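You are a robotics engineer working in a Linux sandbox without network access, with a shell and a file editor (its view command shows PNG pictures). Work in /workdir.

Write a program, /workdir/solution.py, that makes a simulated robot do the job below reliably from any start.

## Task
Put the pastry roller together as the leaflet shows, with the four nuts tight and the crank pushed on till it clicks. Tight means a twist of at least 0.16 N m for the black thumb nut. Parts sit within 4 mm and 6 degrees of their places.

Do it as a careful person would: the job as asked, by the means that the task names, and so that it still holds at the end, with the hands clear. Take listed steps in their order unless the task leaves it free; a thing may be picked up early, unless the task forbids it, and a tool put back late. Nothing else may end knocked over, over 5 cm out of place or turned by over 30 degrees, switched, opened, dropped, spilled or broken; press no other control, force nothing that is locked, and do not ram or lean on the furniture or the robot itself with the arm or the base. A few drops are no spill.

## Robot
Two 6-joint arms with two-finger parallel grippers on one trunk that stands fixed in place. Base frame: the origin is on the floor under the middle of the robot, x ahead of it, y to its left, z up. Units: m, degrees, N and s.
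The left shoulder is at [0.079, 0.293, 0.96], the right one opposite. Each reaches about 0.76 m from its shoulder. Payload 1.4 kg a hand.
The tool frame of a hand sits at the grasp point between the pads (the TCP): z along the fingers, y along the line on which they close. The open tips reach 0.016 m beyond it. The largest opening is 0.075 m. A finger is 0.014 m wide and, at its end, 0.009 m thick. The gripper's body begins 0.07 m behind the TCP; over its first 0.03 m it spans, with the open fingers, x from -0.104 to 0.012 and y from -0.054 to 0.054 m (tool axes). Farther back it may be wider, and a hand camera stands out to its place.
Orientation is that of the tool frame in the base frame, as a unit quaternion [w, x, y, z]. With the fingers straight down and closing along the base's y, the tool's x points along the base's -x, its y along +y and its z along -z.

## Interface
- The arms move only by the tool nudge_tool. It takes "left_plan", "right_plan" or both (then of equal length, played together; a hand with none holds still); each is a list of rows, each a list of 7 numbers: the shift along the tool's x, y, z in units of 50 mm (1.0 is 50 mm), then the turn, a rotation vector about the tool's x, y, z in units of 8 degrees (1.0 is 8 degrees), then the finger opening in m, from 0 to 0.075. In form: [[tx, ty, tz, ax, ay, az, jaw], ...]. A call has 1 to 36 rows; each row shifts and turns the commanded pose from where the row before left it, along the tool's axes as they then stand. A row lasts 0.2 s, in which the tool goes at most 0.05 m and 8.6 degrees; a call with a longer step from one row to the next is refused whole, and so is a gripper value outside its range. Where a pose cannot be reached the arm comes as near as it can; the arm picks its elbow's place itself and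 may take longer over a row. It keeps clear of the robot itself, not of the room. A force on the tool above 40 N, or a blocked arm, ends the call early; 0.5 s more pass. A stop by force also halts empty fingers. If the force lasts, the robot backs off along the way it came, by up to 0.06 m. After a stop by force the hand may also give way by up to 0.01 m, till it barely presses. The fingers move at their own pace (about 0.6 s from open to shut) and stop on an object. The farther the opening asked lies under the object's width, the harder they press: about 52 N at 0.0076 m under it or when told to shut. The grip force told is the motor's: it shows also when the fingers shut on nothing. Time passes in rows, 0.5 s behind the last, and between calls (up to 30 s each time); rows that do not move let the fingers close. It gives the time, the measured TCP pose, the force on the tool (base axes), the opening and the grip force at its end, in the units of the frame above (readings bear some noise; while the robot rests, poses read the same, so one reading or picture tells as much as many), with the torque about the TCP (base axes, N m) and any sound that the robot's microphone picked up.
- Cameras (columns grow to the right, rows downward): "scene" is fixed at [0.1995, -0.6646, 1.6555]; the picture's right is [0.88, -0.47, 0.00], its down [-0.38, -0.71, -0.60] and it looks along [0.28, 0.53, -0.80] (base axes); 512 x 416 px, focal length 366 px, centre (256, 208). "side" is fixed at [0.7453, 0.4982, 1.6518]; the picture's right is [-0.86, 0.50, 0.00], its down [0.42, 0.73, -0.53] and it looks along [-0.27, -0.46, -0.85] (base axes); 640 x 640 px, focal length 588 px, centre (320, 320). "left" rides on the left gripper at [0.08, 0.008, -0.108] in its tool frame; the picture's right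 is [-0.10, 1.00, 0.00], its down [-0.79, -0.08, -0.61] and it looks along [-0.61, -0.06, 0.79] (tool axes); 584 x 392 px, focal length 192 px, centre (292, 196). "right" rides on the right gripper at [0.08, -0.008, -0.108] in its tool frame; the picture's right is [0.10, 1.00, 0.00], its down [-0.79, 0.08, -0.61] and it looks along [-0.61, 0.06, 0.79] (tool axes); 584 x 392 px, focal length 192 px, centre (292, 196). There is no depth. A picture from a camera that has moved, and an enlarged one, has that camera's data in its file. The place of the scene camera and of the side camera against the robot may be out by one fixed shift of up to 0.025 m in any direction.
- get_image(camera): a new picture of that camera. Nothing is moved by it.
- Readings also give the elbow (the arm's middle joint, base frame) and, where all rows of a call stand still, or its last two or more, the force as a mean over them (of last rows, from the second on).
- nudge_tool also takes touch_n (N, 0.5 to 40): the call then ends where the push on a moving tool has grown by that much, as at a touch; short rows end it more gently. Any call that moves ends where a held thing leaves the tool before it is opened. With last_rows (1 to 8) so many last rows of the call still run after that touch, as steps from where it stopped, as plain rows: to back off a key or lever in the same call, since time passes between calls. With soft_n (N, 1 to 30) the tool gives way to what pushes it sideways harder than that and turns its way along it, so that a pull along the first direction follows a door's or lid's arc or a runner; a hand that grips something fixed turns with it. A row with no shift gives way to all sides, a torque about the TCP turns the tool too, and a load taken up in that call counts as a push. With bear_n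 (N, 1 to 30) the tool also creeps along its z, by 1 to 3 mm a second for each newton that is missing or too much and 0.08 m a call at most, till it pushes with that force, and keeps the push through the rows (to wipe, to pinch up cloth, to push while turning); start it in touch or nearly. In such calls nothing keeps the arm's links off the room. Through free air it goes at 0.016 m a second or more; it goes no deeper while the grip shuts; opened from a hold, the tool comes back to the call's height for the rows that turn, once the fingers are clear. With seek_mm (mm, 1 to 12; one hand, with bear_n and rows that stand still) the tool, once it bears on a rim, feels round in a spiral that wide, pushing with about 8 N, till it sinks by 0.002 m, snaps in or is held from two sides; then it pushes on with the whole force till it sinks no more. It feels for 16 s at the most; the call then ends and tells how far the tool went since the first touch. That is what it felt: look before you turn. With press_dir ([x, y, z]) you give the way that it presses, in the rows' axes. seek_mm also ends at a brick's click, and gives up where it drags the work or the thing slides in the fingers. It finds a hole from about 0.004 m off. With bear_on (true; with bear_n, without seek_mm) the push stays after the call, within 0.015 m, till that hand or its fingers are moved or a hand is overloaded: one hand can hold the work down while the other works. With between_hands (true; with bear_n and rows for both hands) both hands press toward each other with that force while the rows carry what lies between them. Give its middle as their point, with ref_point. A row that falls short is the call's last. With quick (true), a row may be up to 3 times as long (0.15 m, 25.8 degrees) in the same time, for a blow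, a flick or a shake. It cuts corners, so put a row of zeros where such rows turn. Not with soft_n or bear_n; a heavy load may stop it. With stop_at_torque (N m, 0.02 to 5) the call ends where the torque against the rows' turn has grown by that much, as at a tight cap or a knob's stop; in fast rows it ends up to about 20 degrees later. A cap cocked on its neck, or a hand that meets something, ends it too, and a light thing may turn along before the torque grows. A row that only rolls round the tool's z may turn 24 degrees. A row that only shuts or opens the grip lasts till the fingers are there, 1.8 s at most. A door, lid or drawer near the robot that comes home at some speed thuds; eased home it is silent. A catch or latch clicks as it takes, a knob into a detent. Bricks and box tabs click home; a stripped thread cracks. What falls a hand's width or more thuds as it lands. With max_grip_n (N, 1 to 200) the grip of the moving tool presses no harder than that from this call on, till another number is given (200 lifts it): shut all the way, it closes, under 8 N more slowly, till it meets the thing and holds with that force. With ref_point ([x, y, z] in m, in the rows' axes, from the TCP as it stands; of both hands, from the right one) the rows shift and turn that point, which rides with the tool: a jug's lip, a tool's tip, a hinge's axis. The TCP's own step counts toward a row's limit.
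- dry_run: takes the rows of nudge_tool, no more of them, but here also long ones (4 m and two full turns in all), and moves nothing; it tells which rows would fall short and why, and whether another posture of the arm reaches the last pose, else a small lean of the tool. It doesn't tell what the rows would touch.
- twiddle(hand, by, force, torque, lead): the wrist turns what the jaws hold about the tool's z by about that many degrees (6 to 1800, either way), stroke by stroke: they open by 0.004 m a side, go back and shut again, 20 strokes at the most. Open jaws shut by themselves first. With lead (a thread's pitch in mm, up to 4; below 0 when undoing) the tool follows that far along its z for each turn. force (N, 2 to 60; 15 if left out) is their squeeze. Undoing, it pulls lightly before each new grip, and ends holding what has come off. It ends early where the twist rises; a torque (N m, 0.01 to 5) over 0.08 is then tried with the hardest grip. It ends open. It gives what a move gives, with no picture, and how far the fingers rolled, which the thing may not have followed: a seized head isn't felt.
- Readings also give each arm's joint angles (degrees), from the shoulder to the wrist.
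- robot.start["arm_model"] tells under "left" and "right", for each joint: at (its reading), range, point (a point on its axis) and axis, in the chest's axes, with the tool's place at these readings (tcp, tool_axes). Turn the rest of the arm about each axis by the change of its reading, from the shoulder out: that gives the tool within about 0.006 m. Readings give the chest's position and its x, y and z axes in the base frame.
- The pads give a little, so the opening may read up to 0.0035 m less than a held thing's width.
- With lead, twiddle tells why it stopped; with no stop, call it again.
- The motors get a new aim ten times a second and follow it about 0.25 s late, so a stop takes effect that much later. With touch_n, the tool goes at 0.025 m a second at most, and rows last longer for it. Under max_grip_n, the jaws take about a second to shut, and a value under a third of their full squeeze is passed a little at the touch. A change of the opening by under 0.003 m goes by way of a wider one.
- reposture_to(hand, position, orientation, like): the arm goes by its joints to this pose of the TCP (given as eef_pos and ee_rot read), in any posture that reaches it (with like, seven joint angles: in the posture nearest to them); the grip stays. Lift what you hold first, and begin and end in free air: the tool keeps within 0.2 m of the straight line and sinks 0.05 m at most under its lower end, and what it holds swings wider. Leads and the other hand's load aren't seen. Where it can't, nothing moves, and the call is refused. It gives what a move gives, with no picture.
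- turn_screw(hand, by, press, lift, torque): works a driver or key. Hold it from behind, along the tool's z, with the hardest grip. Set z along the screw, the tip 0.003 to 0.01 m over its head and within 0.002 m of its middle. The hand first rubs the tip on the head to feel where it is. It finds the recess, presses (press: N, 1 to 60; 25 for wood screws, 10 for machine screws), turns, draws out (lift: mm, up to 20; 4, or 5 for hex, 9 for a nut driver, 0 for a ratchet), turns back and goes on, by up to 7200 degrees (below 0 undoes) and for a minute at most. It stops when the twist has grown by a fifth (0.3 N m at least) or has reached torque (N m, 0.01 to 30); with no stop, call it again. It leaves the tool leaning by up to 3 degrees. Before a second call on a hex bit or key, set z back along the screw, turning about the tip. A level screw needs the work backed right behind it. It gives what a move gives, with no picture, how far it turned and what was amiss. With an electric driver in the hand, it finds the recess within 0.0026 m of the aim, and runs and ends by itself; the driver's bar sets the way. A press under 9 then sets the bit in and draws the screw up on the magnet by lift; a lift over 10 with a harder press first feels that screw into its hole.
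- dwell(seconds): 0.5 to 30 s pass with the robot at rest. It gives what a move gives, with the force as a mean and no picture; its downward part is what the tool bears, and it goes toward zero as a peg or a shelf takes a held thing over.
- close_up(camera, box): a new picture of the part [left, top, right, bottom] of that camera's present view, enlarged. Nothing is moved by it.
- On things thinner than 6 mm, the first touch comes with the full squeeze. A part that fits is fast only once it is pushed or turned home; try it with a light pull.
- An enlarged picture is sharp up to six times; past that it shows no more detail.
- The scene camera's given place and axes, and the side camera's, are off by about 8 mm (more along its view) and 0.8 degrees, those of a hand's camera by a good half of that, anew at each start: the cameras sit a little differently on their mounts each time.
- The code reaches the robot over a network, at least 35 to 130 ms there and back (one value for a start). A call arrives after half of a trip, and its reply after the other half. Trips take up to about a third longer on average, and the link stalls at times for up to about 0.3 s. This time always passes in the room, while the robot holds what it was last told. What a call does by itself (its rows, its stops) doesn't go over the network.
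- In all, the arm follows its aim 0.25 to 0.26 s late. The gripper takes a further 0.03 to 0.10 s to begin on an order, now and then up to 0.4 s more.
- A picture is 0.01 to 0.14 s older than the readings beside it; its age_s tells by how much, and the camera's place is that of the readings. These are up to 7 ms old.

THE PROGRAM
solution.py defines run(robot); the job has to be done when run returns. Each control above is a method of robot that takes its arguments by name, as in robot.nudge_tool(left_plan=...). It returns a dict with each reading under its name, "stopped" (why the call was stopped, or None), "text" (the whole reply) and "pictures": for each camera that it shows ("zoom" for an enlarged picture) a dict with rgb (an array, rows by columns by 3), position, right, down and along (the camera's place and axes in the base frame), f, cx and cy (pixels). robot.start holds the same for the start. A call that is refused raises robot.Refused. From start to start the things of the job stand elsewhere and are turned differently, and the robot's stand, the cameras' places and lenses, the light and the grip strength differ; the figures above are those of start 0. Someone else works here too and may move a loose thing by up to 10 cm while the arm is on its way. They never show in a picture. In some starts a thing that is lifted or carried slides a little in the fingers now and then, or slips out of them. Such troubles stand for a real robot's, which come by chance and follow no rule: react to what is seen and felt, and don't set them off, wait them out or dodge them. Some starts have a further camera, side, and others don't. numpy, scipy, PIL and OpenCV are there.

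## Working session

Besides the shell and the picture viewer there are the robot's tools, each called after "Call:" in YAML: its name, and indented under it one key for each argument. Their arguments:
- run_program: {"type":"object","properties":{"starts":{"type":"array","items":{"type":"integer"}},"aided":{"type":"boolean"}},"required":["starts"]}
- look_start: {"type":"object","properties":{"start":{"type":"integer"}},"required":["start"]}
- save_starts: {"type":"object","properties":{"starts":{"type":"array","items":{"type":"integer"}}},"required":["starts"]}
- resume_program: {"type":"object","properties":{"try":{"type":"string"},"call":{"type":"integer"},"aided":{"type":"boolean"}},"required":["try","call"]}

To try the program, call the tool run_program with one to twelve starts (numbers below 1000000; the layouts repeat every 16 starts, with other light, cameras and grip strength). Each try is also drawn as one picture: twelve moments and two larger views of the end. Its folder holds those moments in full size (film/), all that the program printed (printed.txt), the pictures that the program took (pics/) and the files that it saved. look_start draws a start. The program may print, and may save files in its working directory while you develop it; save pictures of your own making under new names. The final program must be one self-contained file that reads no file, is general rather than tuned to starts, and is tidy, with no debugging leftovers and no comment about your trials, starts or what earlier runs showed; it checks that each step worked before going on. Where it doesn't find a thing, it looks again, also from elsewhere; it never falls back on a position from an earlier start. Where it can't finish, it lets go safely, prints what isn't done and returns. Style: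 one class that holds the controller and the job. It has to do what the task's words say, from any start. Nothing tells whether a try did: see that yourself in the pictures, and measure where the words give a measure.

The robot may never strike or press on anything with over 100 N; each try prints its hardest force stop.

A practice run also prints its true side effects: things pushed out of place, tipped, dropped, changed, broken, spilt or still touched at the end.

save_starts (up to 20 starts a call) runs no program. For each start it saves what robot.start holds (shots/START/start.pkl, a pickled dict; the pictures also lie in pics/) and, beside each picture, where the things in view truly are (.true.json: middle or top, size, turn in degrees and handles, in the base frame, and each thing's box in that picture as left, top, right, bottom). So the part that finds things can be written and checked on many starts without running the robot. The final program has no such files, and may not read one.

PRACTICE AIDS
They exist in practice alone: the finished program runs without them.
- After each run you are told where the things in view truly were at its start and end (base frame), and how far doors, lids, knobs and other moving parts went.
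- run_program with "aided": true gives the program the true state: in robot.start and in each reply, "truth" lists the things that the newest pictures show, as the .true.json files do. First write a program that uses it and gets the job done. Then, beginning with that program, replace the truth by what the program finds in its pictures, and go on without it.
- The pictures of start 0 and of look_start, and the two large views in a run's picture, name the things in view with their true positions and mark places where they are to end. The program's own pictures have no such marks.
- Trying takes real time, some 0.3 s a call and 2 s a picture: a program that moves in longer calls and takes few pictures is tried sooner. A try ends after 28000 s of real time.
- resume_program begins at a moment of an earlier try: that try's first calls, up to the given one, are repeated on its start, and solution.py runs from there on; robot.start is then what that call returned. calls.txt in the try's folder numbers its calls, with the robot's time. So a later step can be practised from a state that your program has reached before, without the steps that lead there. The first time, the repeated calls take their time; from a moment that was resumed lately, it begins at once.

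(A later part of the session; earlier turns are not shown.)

```bash
cd /workdir; ls; wc -l src/*.py; cat mk.sh; cat dev/r6.py; cat dev/wrap.py
```

```text
__pycache__
dev
mk.sh
mont.py
pics
runs
shots
solution.py
src
src_bak1
src_bak2
src_bak3
src_bak4
src_bak5
src_bak6
src_bak7
src_bak8
start0
v
   226 src/a_geo.py
   355 src/b_shape.py
   249 src/c_vis.py
   660 src/d_ctl.py
   173 src/e_plan.py
   359 src/f_act.py
   101 src/g_nut.py
    39 src/h_crank.py
   107 src/i_job.py
  2269 total
#!/bin/bash
cd /workdir; cat src/*.py > dev/core.py; cat dev/core.py dev/wrap.py "$@" > solution.py; python3 -m py_compile solution.py
def run(robot):
    a=Dev(robot)
    try:
        a.work()
    except (Exception,Capped): print(traceback.format_exc()[-500:]); a.dump()
    import resource; log('END cpu %.0f mem %.0f'%(time.process_time(),resource.getrusage(0).ru_maxrss/1e3))


# ===== development wrapper =====
import pickle, time, traceback
np.set_printoptions(linewidth=200, suppress=True, precision=2)
_LOG = open('log.txt', 'w', buffering=1)
def S6(x): return np.round(np.r_[x[:3]*1e3, x[3:]], 1)
def P6(T): return np.round(np.r_[T[:3,3]*1e3, np.degrees(np.arctan2(T[1,0],T[0,0])), np.degrees(np.arccos(np.clip(T[2,2],-1,1)))], 1)
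import os
START=int(os.getcwd().split("start")[-1]) if "start" in os.getcwd() else -1
FORCE=[128,129]
CAP=[1300]
class Capped(BaseException): pass
class Spy:
    def __init__(s, r): s._r=r; s.start=r.start; s.Refused=r.Refused; s.n=0; s.truth=r.start.get('truth'); s.t=r.start.get('t',0); s.last=None
    def __getattr__(s, name):
        f=getattr(s._r,name)
        def call(**k):
            if s.n>CAP[0]: log('CAPPED'); raise Capped()
            s.n+=1; r=f(**k); s.last=r; s.t=r.get('t',s.t)
            if r.get('truth') is not None and r.get('pictures'): s.truth=r['truth']
            if r.get('stopped'): log('   STOPPED', name, r['stopped'])
            for key in r:
                if 'out of reach' in key or 'sound' in key or 'heard' in key: log('   NOTE', key, r[key])
            return r
        return call
SPY=[None]
def log(*a): print('[%d %.0f]'%(SPY[0].n, SPY[0].t), *a, file=_LOG)
_fit=fit; LASTFIT=[]
def fit(body, pose, pictures, covariance, widths, blocks=None, mean=None):
    f=_fit(body,pose,pictures,covariance,widths,blocks,mean); LASTFIT.append((body,Record(**vars(f)),pictures,blocks,pose)); del LASTFIT[:-18]; return f
_locate=locate; LASTLOC=[None]; LASTLOCS=[]
def locate(body,pose,picture,*a,**k):
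    f=_locate(body,pose,picture,*a,**k); f.picture=picture; LASTLOC[0]=f; LASTLOCS.append(f); del LASTLOCS[:-12]; return f
def overlay(picture, items, name):
    im=np.ascontiguousarray(picture.rgb[:,:,::-1])
    for body,pose,blocks,col in items:
        pts=act(pose,outline(body,pose,picture)[0]); pts=pts[in_view(picture,pts,blocks)]
        for u in project(picture,pts): cv2.circle(im,(int(u[0]*16),int(u[1]*16)),8,col,-1,cv2.LINE_AA,4)
    cv2.imwrite(name,im,[cv2.IMWRITE_JPEG_QUALITY,88])
class Dev(Assembler):
    def __init__(s, robot):
        SPY[0]=Spy(robot); s.shots=[]; s.small=[]; super().__init__(SPY[0])
    def photo(s, arm, box=None):
        p=super().photo(arm,box); p.n=SPY[0].n; p.truth=SPY[0].truth
        s.shots.append(dict(n=p.n,arm=arm.name,q=p.q,gap=p.gap,f=p.f,centre=p.centre,pose=p.pose,tool=p.tool,white=p.white,truth=p.truth,box=box)); return p
    def expose(s, arm, box):
        r=super().expose(arm,box); open('shots.txt','a').write('%d\n'%SPY[0].n)
        if arm.mount is not None and apart(r[1],arm.nominal)[0]>2.5*MM: log('SWAY',S6(untwist(inv(arm.nominal)@r[1])))
        return r
    def calibrate_mount(s, arm):
        m=arm.mount.copy(); ok=super().calibrate_mount(arm); log('mount',arm.name,ok,S6(untwist(m@inv(arm.mount))),'score %.2f'%max(f[1].score for f in LASTFIT[-18:]),arm.white); return ok
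    def sight_base(s, pictures, *a, **k):
        b=s.base_pose(s.state); r=super().sight_base(pictures,*a,**k); body,f,_,blocks,_=LASTFIT[-1]
        log('base',pictures[0].arm.name,'pic',pictures[0].n,'score %.2f share %.2f'%(f.score,f.share),'innov',S6(untwist(inv(b)@f.pose)),'->',s.state[-4:]*[1e3,1e3,1e3,1],'' if r.good else 'FAILED')
        if not r.good or f.score<.45: overlay(pictures[0],[(body,f.pose,blocks,(255,0,255))],'o%04d_base.jpg'%pictures[0].n)
        return r
    def sight(s, thing, picture, *a, **k):
        b=thing.pose; r=super().sight(thing,picture,*a,**k); f=LASTLOC[0]
        log('sight',thing.kind,'pic',picture.n,'merit %.2f score %.2f share %.2f'%(f.merit,f.score,f.share),'moved',S6(untwist(inv(b)@f.pose)),'' if r else 'FAILED')
        picture.items=getattr(picture,'items',[])+[(thing.body,f.pose,s.blocks(thing),(255,0,255) if r else (0,0,255))]
        overlay(picture,picture.items,'o%04d_sight.jpg'%picture.n); return r
    def sight_around(s, thing, picture):
        r=super().sight_around(thing,picture); overlay(picture,picture.items+[(t.body,t.pose,None,(255,255,0)) for t in s.loose('tray')],'o%04d_sight.jpg'%picture.n); return r
    def inspect(s, arm, *a, **k):
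        g=arm.grip; r=False
        try: super().inspect(arm,*a,**k); r=True
        finally:
            f=LASTLOC[0]; picture=f.picture
            log('inspect' if s.holding(arm) else 'EMPTY',arm.load.kind,'pic',picture.n,'merit %.2f score %.2f share %.2f gap %.1f'%(f.merit,f.score,f.share,arm.gap*1e3),'moved',S6(untwist(inv(picture.tool)@f.pose@inv(g))),'' if r else 'FAILED')
            overlay(picture,[(arm.load.body,f.pose,None,(255,0,255))],'o%04d_hand.jpg'%picture.n)
    def pick(s, plan):
        log('PICK',plan.thing.kind,plan.arm.name,'cost %.1f skew %d gap %.0f'%(plan.cost,plan.skew,plan.gap*1e3),'tool',P6(plan.tool),'grip',S6(untwist(inv(plan.grip)))[:3]); super().pick(plan)
    def seating(s, thing, seat, *a):
        del LASTLOCS[:]
        try: r=super().seating(thing,seat,*a); log('SEATED',thing.kind,S6(r),'merits',np.array([f.merit for f in LASTLOCS])); return r
        finally:
            if LASTLOCS: f=max(LASTLOCS,key=lambda f:f.merit); p=f.picture; overlay(p,[(thing.body,f.pose,s.blocks(thing),(255,0,255))],'o%04d_seat.jpg'%p.n)
    def recover(s, e, seat):
        log('SETBACK',e); print('[%d]'%SPY[0].n,e); s.dump('back%d.pkl'%SPY[0].n); super().recover(e,seat)
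    def drag(s, thing):
        log('DRAG',thing.kind,P6(thing.pose)); super().drag(thing)
    def set_jaws(s, arm, opening, **k):
        r=super().set_jaws(arm,opening,**k)
        if opening==0: log('  shut %.1f'%(arm.gap*1e3))
        return r
    def refind(s, thing, *a):
        p=thing.pose; super().refind(thing,*a); log('REFIND',thing.kind,P6(p),'->',P6(thing.pose),'missing' if thing.missing else '')
    def search(s, kind, count, pictures, *a, **k):
        r=super().search(kind,count,pictures,*a,**k); log('search',kind,len(pictures),*['%s %.2f'%(P6(t.pose),t.merit) for t in r]); return r
    def turn_nut(s, arm, tools, slowly):
        r=super().turn_nut(arm,tools,slowly); log('  stroke','SLOW' if slowly else '',len(tools),r,'T',s.reply[arm.name+'_torque'],'F',s.reply[arm.name+'_contact_force'],'gap %.1f'%(arm.gap*1e3)); return r
    def install(s, seat):
        k=[x is seat for x in LEAFLET].index(True); k=k+100*any(t.home and t.seat is seat.pose for t in s.things); log('STEP',k,seat.kind); super().install(seat); s.dump('s%d.pkl'%(k+1)); log('DUMP',k+1)
    def push_crank(s, arm):
        s.pushing=True
        try: super().push_crank(arm)
        finally: s.pushing=False
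    def release(s, arm, *a):
        log('  release',arm.load.kind,P6(inv(s.base.pose)@s.pose(arm)@arm.grip)); super().release(arm,*a)
    def enter(s, arm, seat):
        s.entering=True
        try: a,b=super().enter(arm,seat)
        finally: s.entering=False
        if START in FORCE and not getattr(s,'forced',0):
            if seat is LEAFLET[4]: b=shift(*s.base.pose[:3,0]*.007)@b; log('FORCED roller')
            if seat is LEAFLET[5]: b=shift(*s.base.pose[:3,0]*-.003)@b; log('FORCED block'); s.forced=1; s.skip=START==FORCE[1]
        return a,b
    def view_machine(s, arm):
        r=super().view_machine(arm); s.seen=r[1]; return r
    def follow(s, arm, path, *a, **k):
        r=super().follow(arm,path,*a,**k)
        if getattr(s,'entering',0) and len(a) and np.ndim(a[0])==0 and a[0]==0.006:
            log('  ENTER',r,'aim',P6(inv(s.seen)@s.pose(arm,path[-1])@arm.grip),'at',P6(inv(s.seen)@s.pose(arm)@arm.grip),'F',s.seen[:3,:3].T@s.reply[arm.name+'_contact_force'])
        return r
    def glide(s, arm, goal, *a, **k):
        r=super().glide(arm,goal,*a,**k)
        if not r or miss(s.pose(arm),goal)>5*MM: log('    glide',r,'off',S6(np.r_[origin(s.pose(arm)-goal),untwist(inv(goal)@s.pose(arm))[3:]]),'F',s.reply[arm.name+'_contact_force'])
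        return r
    def survey(s):
        super().survey()
        for t in s.things: log('thing',t.kind,P6(t.pose),'%.2f'%getattr(t,'merit',0),'%.2f'%getattr(t,'stub',0))
        s.dump('s0.pkl'); log('DUMP',0)
    def make_way(s, seat):
        super().make_way(seat); log('MADE WAY',seat.kind)
    def coax(s, arm, seated):
        if getattr(s,'skip',0): s.skip=0; return
        n=SPY[0].n; a=origin(s.pose(arm)-seated); super().coax(arm,seated); log('  COAX' if SPY[0].n>n else '  down',SPY[0].n-n,a*1e3,'->',origin(s.pose(arm)-seated)*1e3,'F',s.reply[arm.name+'_contact_force'])
    def press(s, *a):
        log('PRESS'); super().press(*a)
    def settle(s, arm, goal, *a, **k):
        n=SPY[0].n; e=S6(untwist(inv(goal)@s.pose(arm))); super().settle(arm,goal,*a,**k); log('  settle',SPY[0].n-n,e,'->',S6(untwist(inv(goal)@s.pose(arm))))
    def send(s, arm, aims, **k):
        a0,q0=arm.aim,arm.q; r=super().send(arm,aims,**k)
        if getattr(s,'pushing',0):
            H=inv(s.seen)@s.pose(arm)@arm.grip; F=np.array(s.reply[arm.name+'_contact_force']); M=np.array(s.reply[arm.name+'_torque'])+np.cross(origin(s.pose(arm)-s.pose(arm)@arm.grip),F)
            log('  PUSH',s.clicked,'hub',H[:3,3]*1e3,'axis',np.degrees(H[1:3,0]),'F',s.seen[:3,:3].T@F,'M',s.seen[:3,:3].T@M,'gap %.1f'%(arm.gap*1e3))
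        open('joints.txt','a').write(' '.join(['%d %d %d %d %d'%(SPY[0].n,arm.name=='right',r,arm.load is not None,len(aims))]+['%.3f'%v for v in np.r_[a0,q0,arm.aim,arm.q,arm.way,arm.stickiness]])+'\n'); return r
    def drive(s, arm, goal, relief):
        ok=super().drive(arm,goal,relief)
        if not ok: log('drive failed',arm.name,arm.q,goal)
        return ok
    def dump(s, name='state.pkl', **more):
        pickle.dump(dict(state=s.state,doubt=s.doubt,arms=[dict(vars(a),load=None if a.load is None else [t is a.load for t in s.things].index(True)) for a in s.arms],things=[{k:v for k,v in vars(t).items() if k!='body'} for t in s.things],shots=s.shots,far=s.far,level=s.level,**more),open(name,'wb'))
    def restore(s, name):
        d=pickle.load(open(name,'rb')); s.state,s.doubt=d['state'],d['doubt']; s.far=d.get('far',.62); s.level=d.get('level')
        s.things=[Record(**{'home':t['seat'] is not None,'misses':0,'regrasps':0,'astray':False,'missing':False,**t},body=SHAPES[t['kind']]) for t in d['things']]; s.base=s.things[0]
        for t in s.things:
            if t.seat is not None: t.seat=min([x for x in LEAFLET if x.kind==t.kind],key=lambda x:norm(origin(x.pose-t.seat))).pose
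        s.arms=[Record(**{'mishaps':[],**a}) for a in d['arms']]
        for a in s.arms:
            if not hasattr(a,'stickiness'): a.stickiness=np.full(6,.9)
            if not hasattr(a,'f'): a.f=[x['f'] for x in d['shots'] if x['arm']==a.name][0]; a.size=(584,392)
        for a in s.arms: a.load=None if a.load is None else s.things[a.load]
        return d
```

```bash
cd /workdir; cat src/a_geo.py src/b_shape.py src/c_vis.py
```

```text
"""Puts the pastry roller together.

Every part is a small edge model that is fitted to the hand cameras' pictures.  The machine's
base doubles as the target on which the arms calibrate themselves.  Poses are 4 x 4 matrices in
metres, angles are in degrees, and the drawings of the parts are in millimetres.
"""
from collections import Counter
from contextlib import suppress
from itertools import chain
from types import SimpleNamespace as Record

import cv2
import numpy as np
from scipy.spatial import ConvexHull
from scipy.spatial.transform import Rotation

MM = 1e-3
X, Y, Z = range(3)
EX, EY, EZ = AXES = np.eye(3)
SIDE = {"left": 1, "right": -1}
norm = np.linalg.norm


# ------------------------------------------------------------------------------------ geometry

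def unit(v):
    return v / (norm(v, axis=-1, keepdims=True) + 1e-12)


def shift(x=0.0, y=0.0, z=0.0):
    offset = np.stack(np.broadcast_arrays(x, y, z), -1)
    pose = np.tile(np.eye(4), offset.shape[:-1] + (1, 1))
    pose[..., :3, 3] = offset
    return pose


def turn(axis, degrees):
    angle = np.radians(degrees)
    pose = np.tile(np.eye(4), np.shape(angle) + (1, 1))
    i, j = (axis + 1) % 3, (axis + 2) % 3
    pose[..., i, i] = pose[..., j, j] = np.cos(angle)
    pose[..., j, i], pose[..., i, j] = np.sin(angle), -np.sin(angle)
    return pose


def inv(pose):
    return np.linalg.inv(pose)


def origin(pose):
    return pose[..., :3, 3]


def act(pose, points):
    return points @ np.swapaxes(pose[..., :3, :3], -1, -2) + pose[..., None, :3, 3]


def twist(x):
    """The pose that belongs to a shift and a rotation vector in degrees."""
    x = np.asarray(x, float)
    pose = shift(x[..., 0], x[..., 1], x[..., 2])
    spin = Rotation.from_rotvec(x[..., 3:].reshape(-1, 3), degrees=True)
    pose[..., :3, :3] = spin.as_matrix().reshape(x.shape[:-1] + (3, 3))
    return pose


def untwist(pose):
    spin = Rotation.from_matrix(pose[..., :3, :3].reshape(-1, 3, 3)).as_rotvec(degrees=True)
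    return np.concatenate([origin(pose), spin.reshape(pose.shape[:-2] + (3,))], -1)


def apart(a, b):
    """The distance and the angle between two poses."""
    x = untwist(inv(a) @ b)
    return norm(x[..., :3], axis=-1), norm(x[..., 3:], axis=-1)


def miss(a, b, way=np.zeros(3)):
    """One measure (m) for the gap between two poses; it counts little along the given way."""
    gap, way = origin(a - b), unit(way)
    return np.hypot(norm(gap - 0.7 * way * (gap @ way)), 0.03 * np.radians(apart(a, b)[1]))


def between(a, b, fractions):
    return a @ twist(np.outer(fractions, untwist(inv(a) @ b)))


def spiral(width, count, turns=3):
    """Shifts in the x-y plane that circle out to the width and back."""
    phase = np.linspace(0, np.pi, count)
    radius = width * np.sin(phase)
    return shift(radius * np.cos(2 * turns * phase), radius * np.sin(2 * turns * phase))


def scatter(radius, spacing):
    """Points that cover a disc evenly, from its middle outward; the middle comes twice."""
    k = np.r_[0, np.arange((2 * radius / spacing) ** 2)]
    return spacing / 2 * np.sqrt(k)[:, None] * turn(Z, 137.5 * k)[:, :2, 0]


def heading(pose):
    return np.degrees(np.arctan2(pose[..., 1, 0], pose[..., 0, 0]))


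def around(pose, radius):
    """The square area (x0, x1, y0, y1) around a pose."""
    return (origin(pose)[:2, None] + [-radius, radius]).ravel()


def grid(*axes):
    return [a.ravel() for a in np.meshgrid(*axes, indexing="ij")]


def spread(shifts, turns, pose=np.eye(4), pivot=np.zeros(3)):
    """The covariance of a pose in its own axes, from deviations (mm, degrees) in outer axes."""
    back = np.kron(np.eye(2), pose[:3, :3].T)
    back[:3, 3:] = np.radians(np.cross(pivot, pose[:3, :3]).T)
    return back @ np.diag(np.r_[np.ones(3) * shifts * MM, np.ones(3) * turns] ** 2) @ back.T


def ramp(value, none, full):
    return np.clip((value - none) / (full - none), 0, 1)


# ---------------------------------------------------------------------------------- kinematics

SHOULDER = {hand: np.array([0.06, 0.3 * side, 0.96]) for hand, side in SIDE.items()}
HIP, UPPER_ARM, FOREARM, WRIST, ELBOW_BEND = 0.02, 0.264, 0.2522, 0.074, 13.76
FLANGE_TO_TCP = shift(0.044, 0, 0.1663)
JOINT_LOW = np.array([-115, -80, 35, -87, -87, -117])
JOINT_HIGH = np.array([115, 116, 170, 87, 87, 117])
OVERRUN = np.array([2, 2, 3, 0.5, 0.5, 0.5])    # how far an aim may lie beyond these limits
STIFFNESS = np.array([80, 80, 80, 25, 20, 12])  # N m a radian


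def link_pitches(q):
    return np.cumsum(q[..., 1:4], -1) - [0, ELBOW_BEND, 0]


def friction(q):
    """How far each joint trails its aim; at the shoulder that grows with the arm's reach."""
    moment = np.abs(np.sin(np.radians(link_pitches(q))) @ [0.54, 0.315, 0.072])
    return np.array([0.2, 0.16 + moment, 0.48, 0.31, 0.33, 0.3])


def forward(hand, q):
    """The tool's pose, the elbow and the wrist for the joint angles q."""
    swing = shift(*SHOULDER[hand]) @ turn(Z, q[..., 0]) @ shift(HIP)
    links = swing[..., None, :, :] @ turn(Y, link_pitches(q))
    lengths = np.array([[UPPER_ARM], [FOREARM], [WRIST]])
    joints = origin(swing)[..., None, :] + np.cumsum(links[..., :3, 2] * lengths, -2)
    flange = links[..., 2, :, :] @ turn(X, q[..., 4]) @ turn(Z, q[..., 5])
    flange[..., :3, 3] = joints[..., 2, :]
    return flange @ FLANGE_TO_TCP, joints[..., 0, :], joints[..., 1, :]


def to_polar(q):
    """Joint angles as swing, the wrist's radius and height, pitch and the last two joints."""
    pitch = link_pitches(q)
    radius = np.sin(np.radians(pitch[..., :2])) @ [UPPER_ARM, FOREARM]
    height = np.cos(np.radians(pitch[..., :2])) @ [UPPER_ARM, FOREARM]
    return np.stack([q[..., 0], radius, height, pitch[..., 2], q[..., 4], q[..., 5]], -1)


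def from_polar(p):
    swing, radius, height, pitch, lean, roll = np.moveaxis(p, -1, 0)
    fold = (radius ** 2 + height ** 2 - UPPER_ARM ** 2 - FOREARM ** 2) / (2 * UPPER_ARM * FOREARM)
    fold = np.arccos(np.clip(fold, -1, 1))
    shoulder = np.degrees(np.arctan2(radius, height)
                          - np.arctan2(FOREARM * np.sin(fold), UPPER_ARM + FOREARM * np.cos(fold)))
    elbow = np.degrees(fold) + ELBOW_BEND
    return np.stack([swing, shoulder, elbow, pitch - shoulder - elbow, lean, roll], -1)


def backward(hand, pose):
    """The joint angles for a pose of the tool; beyond the joints' limits if it is out of reach."""
    flange = pose @ inv(FLANGE_TO_TCP)
    x, y, z = np.moveaxis(origin(flange) - SHOULDER[hand], -1, 0)
    swing = np.degrees(np.arctan2(y, x))
    m = turn(Z, -swing) @ flange
    pitch = np.arctan2(m[..., 0, 2], m[..., 2, 2]) % (2 * np.pi)
    lean = np.arcsin(np.clip(-m[..., 1, 2], -1, 1))
    roll = np.arctan2(m[..., 1, 0], m[..., 1, 1])
    return from_polar(np.stack([swing, np.hypot(x, y) - HIP - WRIST * np.sin(pitch),
                                z - WRIST * np.cos(pitch), *np.degrees([pitch, lean, roll])], -1))


def slack(q):
    """How far the tightest joint is from its limit."""
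    return np.minimum(q - JOINT_LOW, JOINT_HIGH - q).min(-1)


def leeway(q):
    """The slack of the joints; an arm that is almost stretched out has little."""
    return np.minimum(slack(q), (q[..., 2] - 28) / 2)


def hanging(yaw, pitch=0.0, roll=0.0):
    """A tool that points down, then leans away from its camera's side by the pitch."""
    return turn(Z, yaw) @ turn(Y, 180 - np.asarray(pitch)) @ turn(X, roll)


# An arm's errors: joint offsets, sag of three links, place of its foot, place of its tool.
ARM_ERRORS = np.r_[0.7, 1.0, 1.5, 2.5, 1.7, 2.2, 0.4, 0.4, 0.4,
                   7 * MM, 4 * MM, 4 * MM, 0.6, 0.8, 0.5, 3 * MM, 3 * MM, 3 * MM, 0.4, 0.4, 0.4]


def joint_errors(q, errors):
    sag = errors[..., 6:9] * np.sin(np.radians(link_pitches(q)))
    return errors[..., :6] + sag @ np.eye(6)[1:4]


def foot_error(hand, errors):
    return shift(*SHOULDER[hand]) @ twist(errors[..., 9:15]) @ shift(*-SHOULDER[hand])


def true_pose(hand, q, errors):
    tool = forward(hand, q + joint_errors(q, errors))[0]
    return foot_error(hand, errors) @ tool @ twist(errors[..., 15:])


def true_joints(hand, pose, errors):
    q = backward(hand, inv(foot_error(hand, errors)) @ pose @ inv(twist(errors[15:])))
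    return q - joint_errors(q - errors[:6], errors)


# -------------------------------------------------------------------------------------- shapes
# A shape has edges (point, tangent, the normals of two faces, radius of a rod's outline),
# convex solids, and spots of paint (point, normal, colour).

GREEN, GOLD, WHITE, RED, BLACK, STEEL, RIDGED, TIN = range(8)


def piece(edges=(), solids=(), paint=()):
    return Record(edges=list(edges), solids=list(solids), paint=list(paint))


def join(*pieces):
    return piece(*(sum((getattr(p, key) for p in pieces), []) for key in vars(piece())))


def lines(points, face=EZ, other=None, radius=0.0, step=2.5):
    points, edges = np.array(points, float), []
        count = max(1, round(norm(b - a) / step))
        edges += [np.r_[a + (b - a) * (k + 0.5) / count, unit(b - a), face,
                        face if other is None else other, radius] for k in range(count)]
    return piece(edges)


def rectangle(x0, x1, y0, y1, z, step=2.5):
    return lines([(x0, y0, z), (x1, y0, z), (x1, y1, z), (x0, y1, z), (x0, y0, z)], step=step)


def spokes(axis, count):
    angle = np.arange(count)[:, None] * 2 * np.pi / count
    return np.roll(np.abs(axis), 1) * np.cos(angle) + np.roll(np.abs(axis), 2) * np.sin(angle)


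def ring(centre, face, radius, rim=False):
    return piece([np.r_[centre + radius * d, np.cross(face, d), face, d if rim else face, 0]
                  for d in spokes(face, max(12, round(2.2 * radius)))])


def spots(points, normal, colour):
    return piece(paint=[np.r_[p, normal, colour] for p in points])


def box(low, high, colour=None, step=2.5):
    """A box; its edges are left out if the step is None."""
    ends = np.array([low, high], float)
    pieces = [piece(solids=[np.stack(grid(*ends.T), 1)])]
    for axis in range(3):
        u, v = (axis + 1) % 3, (axis + 2) % 3
        for i, j in zip(*grid((0, 1), (0, 1))) if step else ():
            edge = ends.copy()
            edge[:, u], edge[:, v] = ends[i, u], ends[j, v]
            pieces.append(lines(edge, AXES[u] * (2 * i - 1), AXES[v] * (2 * j - 1), step=step))
        for i in (0, 1) if colour is not None else ():
            where = [[i] if k == axis else (0.15, 0.38, 0.62, 0.85) if extent > 50 else (0.2, 0.8)
                     for k, extent in enumerate(ends[1] - ends[0])]
            pieces.append(spots(ends[0] + np.stack(grid(*where), 1) * (ends[1] - ends[0]),
                                AXES[axis] * (2 * i - 1), colour))
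    return join(*pieces)


def rod(a, b, radius, colour=None, ends=(True, True), step=2.5):
    a, b = np.array(a, float), np.array(b, float)
    axis = unit(b - a)
    around = spokes(axis, 10)
    pieces = [piece(solids=[np.r_[a + radius * around, b + radius * around]])]
    pieces += [lines([a, b], np.zeros(3), radius=r, step=step) for r in (radius, -radius) if step]
    for end, face, drawn in zip((a, b), (-axis, axis), ends):
        if drawn:
            pieces.append(ring(end, face, radius, rim=True))
        if drawn and colour is not None:
            pieces.append(spots(end + 0.7 * radius * around, face, colour))
    if colour is not None:
        pieces += [spots([a + (b - a) * k + radius * d for k in (0.3, 0.7)], d, colour)
                   for d in around]
    return join(*pieces)


def shape(*pieces, rounded=False, **facts):
    whole = join(*pieces)
    edges, paint = np.reshape(whole.edges, (-1, 13)), np.reshape(whole.paint, (-1, 7))
    edges[:, [0, 1, 2, 12]] *= MM
    paint[:, :3] *= MM
    solids = [np.array(corners, float) * MM for corners in whole.solids]
    planes = [np.resize(np.unique(ConvexHull(corners).equations.round(6), axis=0), (12, 4))
              for corners in solids]
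    return Record(edges=edges, paint=paint, solids=solids, planes=np.reshape(planes, (-1, 12, 4)),
                  corners=np.concatenate(solids or [edges[:, :3]]),
                  skin=skin(solids, 7 * MM) if solids else None, rounded=rounded, **facts)


def combined(bodies):
    """The edges and solids of several bodies, each in its pose, as one body."""
    edges = [np.c_[act(pose, body.edges[:, :3]),
                   (body.edges[:, 3:12].reshape(-1, 3) @ pose[:3, :3].T).reshape(-1, 9),
                   body.edges[:, 12]] for body, pose in bodies]
    return Record(edges=np.concatenate(edges), rounded=False,
                  planes=np.concatenate([body.planes @ inv(pose) for body, pose in bodies]))


def skin(solids, step):
    """Points all over the surface of some solids."""
    points = []
    for corners in solids:
        for a, b, c in corners[ConvexHull(corners).simplices]:
            count = int(np.ceil(max(norm(a - b), norm(b - c), norm(c - a)) / step))
            u, v = grid(*[np.linspace(0, 1, count + 1)] * 2)
            points.append((a + np.outer(u, b - a) + np.outer(v, c - a))[u + v < 1.001])
    points = np.concatenate(points)
    first = np.unique(np.round(points / step), axis=0, return_index=True)[1]
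    return np.concatenate([points[first], *solids])


STUDS = [(x, y) for x in (70, -70) for y in (28, -28)]
PLATE_TOP, STUD_TOP = 15, 145
FRAMES = {"pan": (45.2, 110.8), "feed table": (-109.2, -46.3)}


def base_shape():
    pieces = [box((-94.6, -114.8, 2), (94.6, 114.8, PLATE_TOP), step=5),
              spots(zip(*grid((-85, -30, 30, 65), (-102, -20, 20, 102), [PLATE_TOP])), EZ, GREEN)]
    for x, y in STUDS:
        pieces += [rod((x, y, PLATE_TOP), (x, y, STUD_TOP - 1), 3.95, ends=(False, False), step=7),
                   ring(np.array([x, y, STUD_TOP]), EZ, 3)]
    for y0, y1 in FRAMES.values():
        pieces += [rectangle(-58.6, 58.6, y0, y1, 19.8, step=7),
                   rectangle(-56.1, 56.1, y0 + 2.5, y1 - 2.5, 19.8, step=7)]
    arrow = [(-3.5, -105.3), (3.5, -105.3), (3.5, -78.1), (9.4, -78.1), (0, -54.2), (-9.4, -78.1),
             (-3.5, -78.1), (-3.5, -105.3)]
    pieces += [lines([(78.2 + x, y, 16) for x, y in arrow]),
               spots([(78.2, y, 16) for y in range(-98, -62, 5)], EZ, GOLD)]
    return shape(*pieces, anchor=(0, 0, PLATE_TOP, GREEN), period=360, grain=8)


def block_shape(height, colour, grooves):
    pieces = [box((-11, -40, 0), (11, 40, height), colour)]
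    for z, face in ((0, -EZ), (height, EZ)):
        pieces += [ring(np.array([0, y, z]), face, 5) for y in (28, -28)]
        if z in grooves:
            pieces[0].edges = [e for e in pieces[0].edges if abs(e[1]) > 6.6 or e[2] != z]
            pieces += [lines([(-11, y, z), (11, y, z)], face) for y in (6.6, -6.6)]
            pieces += [lines([(11 * side, 6.6 * np.cos(a), z - 6.6 * np.sin(a) * face[2])
                              for a in np.linspace(0, np.pi, 7)], EX * side, face)
                       for side in (1, -1)]
    return shape(*pieces, anchor=(0, 14, height / 2, colour), period=180, grain=4)
< truncated lines 371-549 >
...z):
    """A part's place on the base (mm).

    It has all the part's poses there with their costs, its way in, the distance at which the part
    meets a rim if it is off, its play at that rim, how far it may sink by itself, and the poses in
    which it may be found after that.
    """
    poses, way_in, rim, play, drop = twins(kind), (STUD_TOP + 8 - z) * EZ, STUD_TOP - z, 2.4, 0
    if kind in BLOCKS:
        drop = min(32, 134 - z)
    elif kind in FRAMES:
        way_in, rim, drop = 20 * EZ, 7, 45
    elif "roller" in kind:
        way_in, rim = way_in + 10 * EZ, 19
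    costs = np.zeros(len(poses))
    landings = shift(z=np.arange(0, (8 if kind == "nut" else drop * (kind in BLOCKS)) + 3, 6) * MM)
    if kind == "crank":
        # The roller gives way to the push, so the hand needs room beyond the crank's place.
        depth, skew, lever = grid((-4, 1), (0, 2, -2), np.arange(0, 360, 7.5))
        poses = shift(depth * MM) @ turn(Z, skew) @ turn(X, lever)
        costs, way_in, rim, play = 14 * (depth > 0) + 2 * np.abs(skew), 24 * EX, 11, 1.4
        landings = turn(X, np.arange(-90, 270, 15))
    pose = shift(x * MM, y * MM, z * MM)
    return Record(kind=kind, pose=pose, poses=pose @ poses, costs=costs, way_in=way_in * MM,
                  rim=rim * MM, play=play * MM, drop=drop * MM, landings=pose @ landings)


LEAFLET = [*[seat("riser", x, 0, 15) for x in (70, -70)],
           *[seat("lower bearing", x, 0, 55) for x in (70, -70)], seat("long roller", 0, 0, 75),
           *[seat("middle bearing", x, 0, 75) for x in (70, -70)], seat("short roller", 0, 0, 115),
           *[seat("cap", x, 0, 115) for x in (70, -70)], *[seat("nut", x, y, 135) for x, y in STUDS],
           seat("pan", 0, 78, 15), seat("feed table", 0, -77.7, 15), seat("crank", 86, 0, 75)]
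FIRST_STEP = {step.kind: number for number, step in reversed(list(enumerate(LEAFLET)))}
# -------------------------------------------------------------------------------------- vision
# A picture has rgb, f, centre, the camera's pose, and the planes of the solids that block its view.

def planes_at(body, pose):
    return body.planes @ inv(pose)


def hidden(planes, eye, points):
    """Which points lie behind or deep inside one of the solids."""
    if not len(planes) or not len(points):
        return np.zeros(len(points), bool)
    rate = (planes[..., :3].reshape(-1, 3) @ (points - eye).T).reshape(len(planes), 12, -1)
    rate[np.abs(rate) < 1e-12] = 1e-12
    t = -(planes[..., :3] @ eye + planes[..., 3] + 0.4 * MM)[..., None] / rate
    enter, leave = np.where(rate < 0, t, 0).max(1), np.where(rate > 0, t, 1).min(1)
    return (enter < leave).any(0)


def project(picture, points):
    local = (points - origin(picture.pose)) @ picture.pose[:3, :3]
    return local[..., :2] / np.maximum(local[..., 2:], 0.01) * picture.f + picture.centre


def inside(picture, pixels, border=3):
    return ((pixels > border) & (pixels < np.array(picture.rgb.shape[1::-1]) - 1 - border)).all(-1)


def outline(body, pose, picture):
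    """The points and tangents of the edges that face the camera, in the body's own frame."""
    eye, edges = origin(inv(pose) @ picture.pose), body.edges
    sight, tangent, radius = eye - edges[:, :3], edges[:, 3:6], edges[:, 12:]
    across = np.cross(tangent, sight)
    sine = np.clip(np.abs(radius) / (norm(across, axis=1, keepdims=True) + 1e-9), 0, 0.99)
    across, sight = unit(across), unit(sight)
    points = (edges[:, :3] + across * radius * np.sqrt(1 - sine ** 2)
              + np.cross(across, tangent) * np.abs(radius) * sine)
    faces = (sight[:, None] * edges[:, 6:12].reshape(-1, 2, 3)).sum(2)
    facing = (faces.max(1) > 0.08) & (faces.min(1) < (0.1 if body.rounded else 2))
    seen = (facing | (radius[:, 0] != 0)) & (np.abs((sight * tangent).sum(1)) < 0.97)
    seen[seen] = ~hidden(body.planes, eye, points[seen])
    return points[seen], tangent[seen]


def in_view(picture, points, blocks=None):
    seen = inside(picture, project(picture, points))
    blocks = picture.blocks if blocks is None else np.concatenate([picture.blocks, blocks])
    seen[seen] = ~hidden(blocks, origin(picture.pose), points[seen])
    return seen


def painted(body, pose, picture):
    """The spots of paint that face the camera."""
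    sight = unit(origin(inv(pose) @ picture.pose) - body.paint[:, :3])
    paint = body.paint[(sight * body.paint[:, 3:6]).sum(1) > 0.2]
    return paint[:, :3], paint[:, 6].astype(int)


def sample(image, pixels):
    pixels = pixels.astype(np.float32)
    return cv2.remap(image, pixels[..., 0], pixels[..., 1], cv2.INTER_LINEAR,
                     borderMode=cv2.BORDER_REPLICATE)


def edges_near(picture, pixels, tangents, reach):
    """The offsets and strengths of the strongest picture edges across each model edge."""
    stride = max(1.0, reach / 12)
    steps = np.arange(-np.ceil(reach / stride) - 2, np.ceil(reach / stride) + 3) * stride
    across = pixels[:, None] + steps[:, None] * (tangents[:, ::-1] * [-1, 1])[:, None]
    colours = sum(sample(picture.smooth, across + k * tangents[:, None])
                  for k in (-1.5, 0, 1.5)) / 3
    slope = norm(colours[:, 2:] - colours[:, :-2], axis=2) / (norm(colours[:, 1:-1], axis=2) + 60)
    before, here, after = slope[:, :-2], slope[:, 1:-1], slope[:, 2:]
    peak = np.where((here > before) & (here >= after) & (here > 0.02), here, 0)
    bend = np.minimum(before - 2 * here + after, -1e-6)
    offsets = steps[2:-2] + stride * np.clip(0.5 * (before - after) / bend, -0.5, 0.5)
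    best = np.argsort(-peak, 1)[:, :4]
    peak = np.take_along_axis(peak, best, 1)
    return np.take_along_axis(offsets, best, 1), peak ** 2 / (peak ** 2 + 0.07 ** 2)


def fit(body, pose, pictures, covariance, widths, blocks=None, mean=None):
    """Moves a body till its edges lie on those of the pictures.

    The widths (mm) are the ever narrower bands in which edges are looked for.  Gives the pose, the
    share of the edges that were found, the share that was in view, and the pictures' information.
    """
    mean, stiffness = pose if mean is None else mean, inv(covariance)
    found = Record(pose=pose, score=0.0, share=0.0, information=np.zeros((6, 6)))
    for width in widths:
        bands, found.share = [], 0.0
        for picture in pictures:
            points, tangents = outline(body, pose, picture)
            seen = in_view(picture, act(pose, points), blocks)
            if seen.sum() < 8:
                continue
            found.share = max(found.share, seen.mean())
            points, tangents = points[seen], tangents[seen]
            pixels = project(picture, act(pose, points))
            along = unit(project(picture, act(pose, points + tangents * MM)) - pixels)
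            depth = np.median(act(inv(picture.pose) @ pose, points)[:, 2])
            sigma = max(0.8, width * MM * picture.f / depth)
            offsets, strength = edges_near(picture, pixels, along, 2.5 * sigma + 1)
            across = along[:, ::-1] * [-1, 1]
            bands.append((picture, points, across, (pixels * across).sum(1)[:, None] + offsets,
                          strength, sigma))
        if not bands:
            return found
        for _ in range(4):
            information, pull, support = np.zeros((6, 6)), np.zeros(6), []
            for picture, points, across, goals, strength, sigma in bands:
                to_camera = inv(picture.pose) @ pose
                local = act(to_camera, points)
                miss = goals - (project(picture, act(pose, points)) * across).sum(1)[:, None]
                votes = strength * np.exp(-0.5 * (miss / sigma) ** 2)
                total = votes.sum(1)
                weight = total / (total + 0.1) / sigma ** 2 / 3
                slope = np.c_[across, -(across * local[:, :2]).sum(1) / local[:, 2]]
                slope = picture.f / local[:, 2:] * slope @ to_camera[:3, :3]
                slope = np.c_[slope, np.radians(np.cross(points, slope))]
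                information += slope.T @ (slope * weight[:, None])
                pull += slope.T @ (weight * (votes * miss).sum(1) / (total + 1e-12))
                support.append(votes.max(1))
            pull += stiffness @ untwist(inv(pose) @ mean)
            pose = pose @ twist(np.linalg.solve(information + stiffness, pull))
        found.pose, found.score, found.information = pose, np.concatenate(support).mean(), information
    return found


def locate(body, pose, picture, covariance, blocks, trust=0.01):
    """The best of several fits that begin as far around the pose as its covariance suggests; a
    later one has to score higher by the trust."""
    best, deviations = None, np.linalg.cholesky(covariance).T
    for step in np.r_[np.zeros((1, 6)), deviations, -deviations]:
        if best and norm(act(twist(step), body.corners) - body.corners, axis=1).max() < 2.5 * MM:
            continue
        found = fit(body, pose @ twist(step), [picture], covariance, (3.5, 2, 1.2, 0.7, 0.45),
                    blocks, pose)
        if best is None or found.score > best.score + trust:
            best = found
    best.merit = best.score * (0.65 + 0.35 * colour_match(body, best.pose, picture, blocks))
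    return best


def colour_maps(picture):
    """How much each pixel looks like each of the parts' colours."""
    if picture.colours is None:
        rgb = picture.smooth / picture.white + 4
        r, g, b = np.moveaxis(rgb, -1, 0)
        bright = rgb.max(-1) / np.percentile(rgb.max(-1), 70)
        pale = rgb.min(-1) / rgb.max(-1)
        rough = cv2.blur(np.abs(bright - cv2.blur(bright, (9, 9))), (11, 11))
        picture.colours = np.stack([
            ramp(g / r, 1.08, 1.3) * ramp(g / b, 0.9, 1.05),
            ramp(g / r - b / g, 0.1, 0.25) * ramp(g / r, 0.5, 0.6) * ramp(g / r, 1.25, 1.1),
            ramp(pale, 0.65, 0.78) * ramp(bright, 0.6, 0.95),
            ramp(r / g, 1.7, 2.1),
            ramp(bright, 0.7, 0.45) * ramp(pale, 0.55, 0.7),
            ramp(pale, 0.5, 0.7),
            ramp(pale, 0.5, 0.7) * ramp(rough, 0.015, 0.045),
            ramp(b / r, 0.7, 1.0)]).astype(np.float32)
    return picture.colours


def colour_match(body, pose, picture, blocks=None):
    points, colours = painted(body, pose, picture)
    seen = in_view(picture, act(pose, points), blocks)
    if not seen.any():
        return 0.0
    u, v = project(picture, act(pose, points[seen])).round().astype(int).T
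    return float(colour_maps(picture)[colours[seen], v, u].mean())


def edge_maps(picture, reach):
    """For eight directions: how strong an edge of that direction lies near each pixel."""
    level = norm(picture.smooth, axis=2) + 60
    dx, dy = (cv2.Sobel(picture.smooth, cv2.CV_32F, *order, ksize=1) for order in ((1, 0), (0, 1)))
    xx, xy, yy = (cv2.GaussianBlur((a * b).sum(2) / level ** 2, (0, 0), 0.8)
                  for a, b in ((dx, dx), (dx, dy), (dy, dy)))
    power, direction = np.hypot(xx - yy, 2 * xy), np.arctan2(2 * xy, xx - yy)
    strength = power / (power + 0.08 ** 2)
    disc = cv2.getStructuringElement(cv2.MORPH_ELLIPSE, (2 * max(1, round(reach / 2)) + 1,) * 2)
    maps = [strength * ramp(-np.cos(direction - k * np.pi / 4), 0.3, 0.9) for k in range(8)]
    return np.stack([cv2.GaussianBlur(cv2.dilate(m.astype(np.float32), disc), (0, 0), reach / 3)
                     for m in maps])


def open_view(picture):
    """Which pixels the hand leaves free."""
    height, width = picture.rgb.shape[:2]
    v, u = grid(np.arange(2, height, 4), np.arange(2, width, 4))
    rays = np.c_[(np.c_[u, v] - picture.centre) / picture.f, np.ones(len(u))]
    free = ~hidden(picture.blocks, origin(picture.pose), act(picture.pose, rays))
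    free = free.reshape(len(range(2, height, 4)), -1).astype(np.uint8)
    return cv2.resize(cv2.erode(free, None), (width, height), interpolation=cv2.INTER_NEAREST) > 0


def sweep(body, rest, picture, area, count):
    """The best few poses of a body that rests as given, anywhere in the area (x0, x1, y0, y1)."""
    grain, colours = body.grain * MM, colour_maps(picture)
    anchor = act(rest, np.array([body.anchor[:3]]) * MM)[0]
    places = np.stack(grid(np.arange(*area[:2], grain), np.arange(*area[2:], grain), anchor[2:]), 1)
    places = places[inside(picture, project(picture, places))]
    u, v = project(picture, places).astype(int).T
    places = places[cv2.blur(colours[body.anchor[3]], (5, 5))[v, u] > 0.35]
    places = places[in_view(picture, places)]
    if not len(places):
        return []
    depth = np.median(norm(places - origin(picture.pose), axis=1))
    free = open_view(picture)
    edges = np.where(free, edge_maps(picture, max(2.0, grain * picture.f / depth)), 0.3)
    edges, colours = (np.pad(maps, ((0, 0), (1, 1), (1, 1)))
                      for maps in (edges, np.where(free, colours, 0.3)))
    size = norm(act(rest, body.corners)[:, :2] - anchor[:2], axis=1).max()
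    period = body.period if abs(rest[2, 2]) > 0.9 else 360
    yaws = np.linspace(0, period, 1 + int(np.radians(period) * size / grain / 1.5), endpoint=False)
    poses = turn(Z, yaws) @ shift(*-anchor) @ rest
    scores = np.zeros((len(places), len(yaws)))
    cells = np.unique(np.floor(places[:, :2] / 0.14), axis=0, return_inverse=True)[1].ravel()
    sketch = Record(**{**vars(body), "edges": body.edges[::len(body.edges) // 110 + 1]})

    def gather(maps, layers, points, where):
        u, v = np.moveaxis(project(picture, where[:, None] + points) + 1.5, -1, 0).astype(int)
        return maps[layers, v.clip(0, maps.shape[1] - 1), u.clip(0, maps.shape[2] - 1)].mean(1)

    for cell in range(cells.max() + 1):
        members = np.flatnonzero(cells == cell)
        middle = places[members].mean(0)
        for k, pose in enumerate(poses):
            if k % (1 + len(poses) // 30) == 0:
                points, tangents = outline(sketch, shift(*middle) @ pose, picture)
                dabs, hues = painted(body, shift(*middle) @ pose, picture)
            marks, ahead = act(pose, points), act(pose, points + tangents * MM)
            du, dv = (project(picture, middle + ahead) - project(picture, middle + marks)).T
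            bins = np.round(np.arctan2(dv, du) * 8 / np.pi).astype(int) % 8
            few = slice(None, None, len(marks) // 10 + 1)
            likely = members[gather(edges, bins[few], marks[few], places[members]) > 0.2]
            if len(likely):
                scores[likely, k] = (gather(edges, bins, marks, places[likely])
                                     * (0.3 + gather(colours, hues, act(pose, dabs), places[likely])))
    best = []
    while len(best) < count and scores.max() > 0.3:
        i, k = np.unravel_index(scores.argmax(), scores.shape)
        best.append(shift(*places[i]) @ poses[k])
        near = norm(places - places[i], axis=1) < max(0.02, 0.45 * min(size, 0.08))
        alike = np.abs((yaws - yaws[k] + period / 2) % max(period, 1) - period / 2) < 35
        scores[np.ix_(near, alike)] = 0
    return best
```

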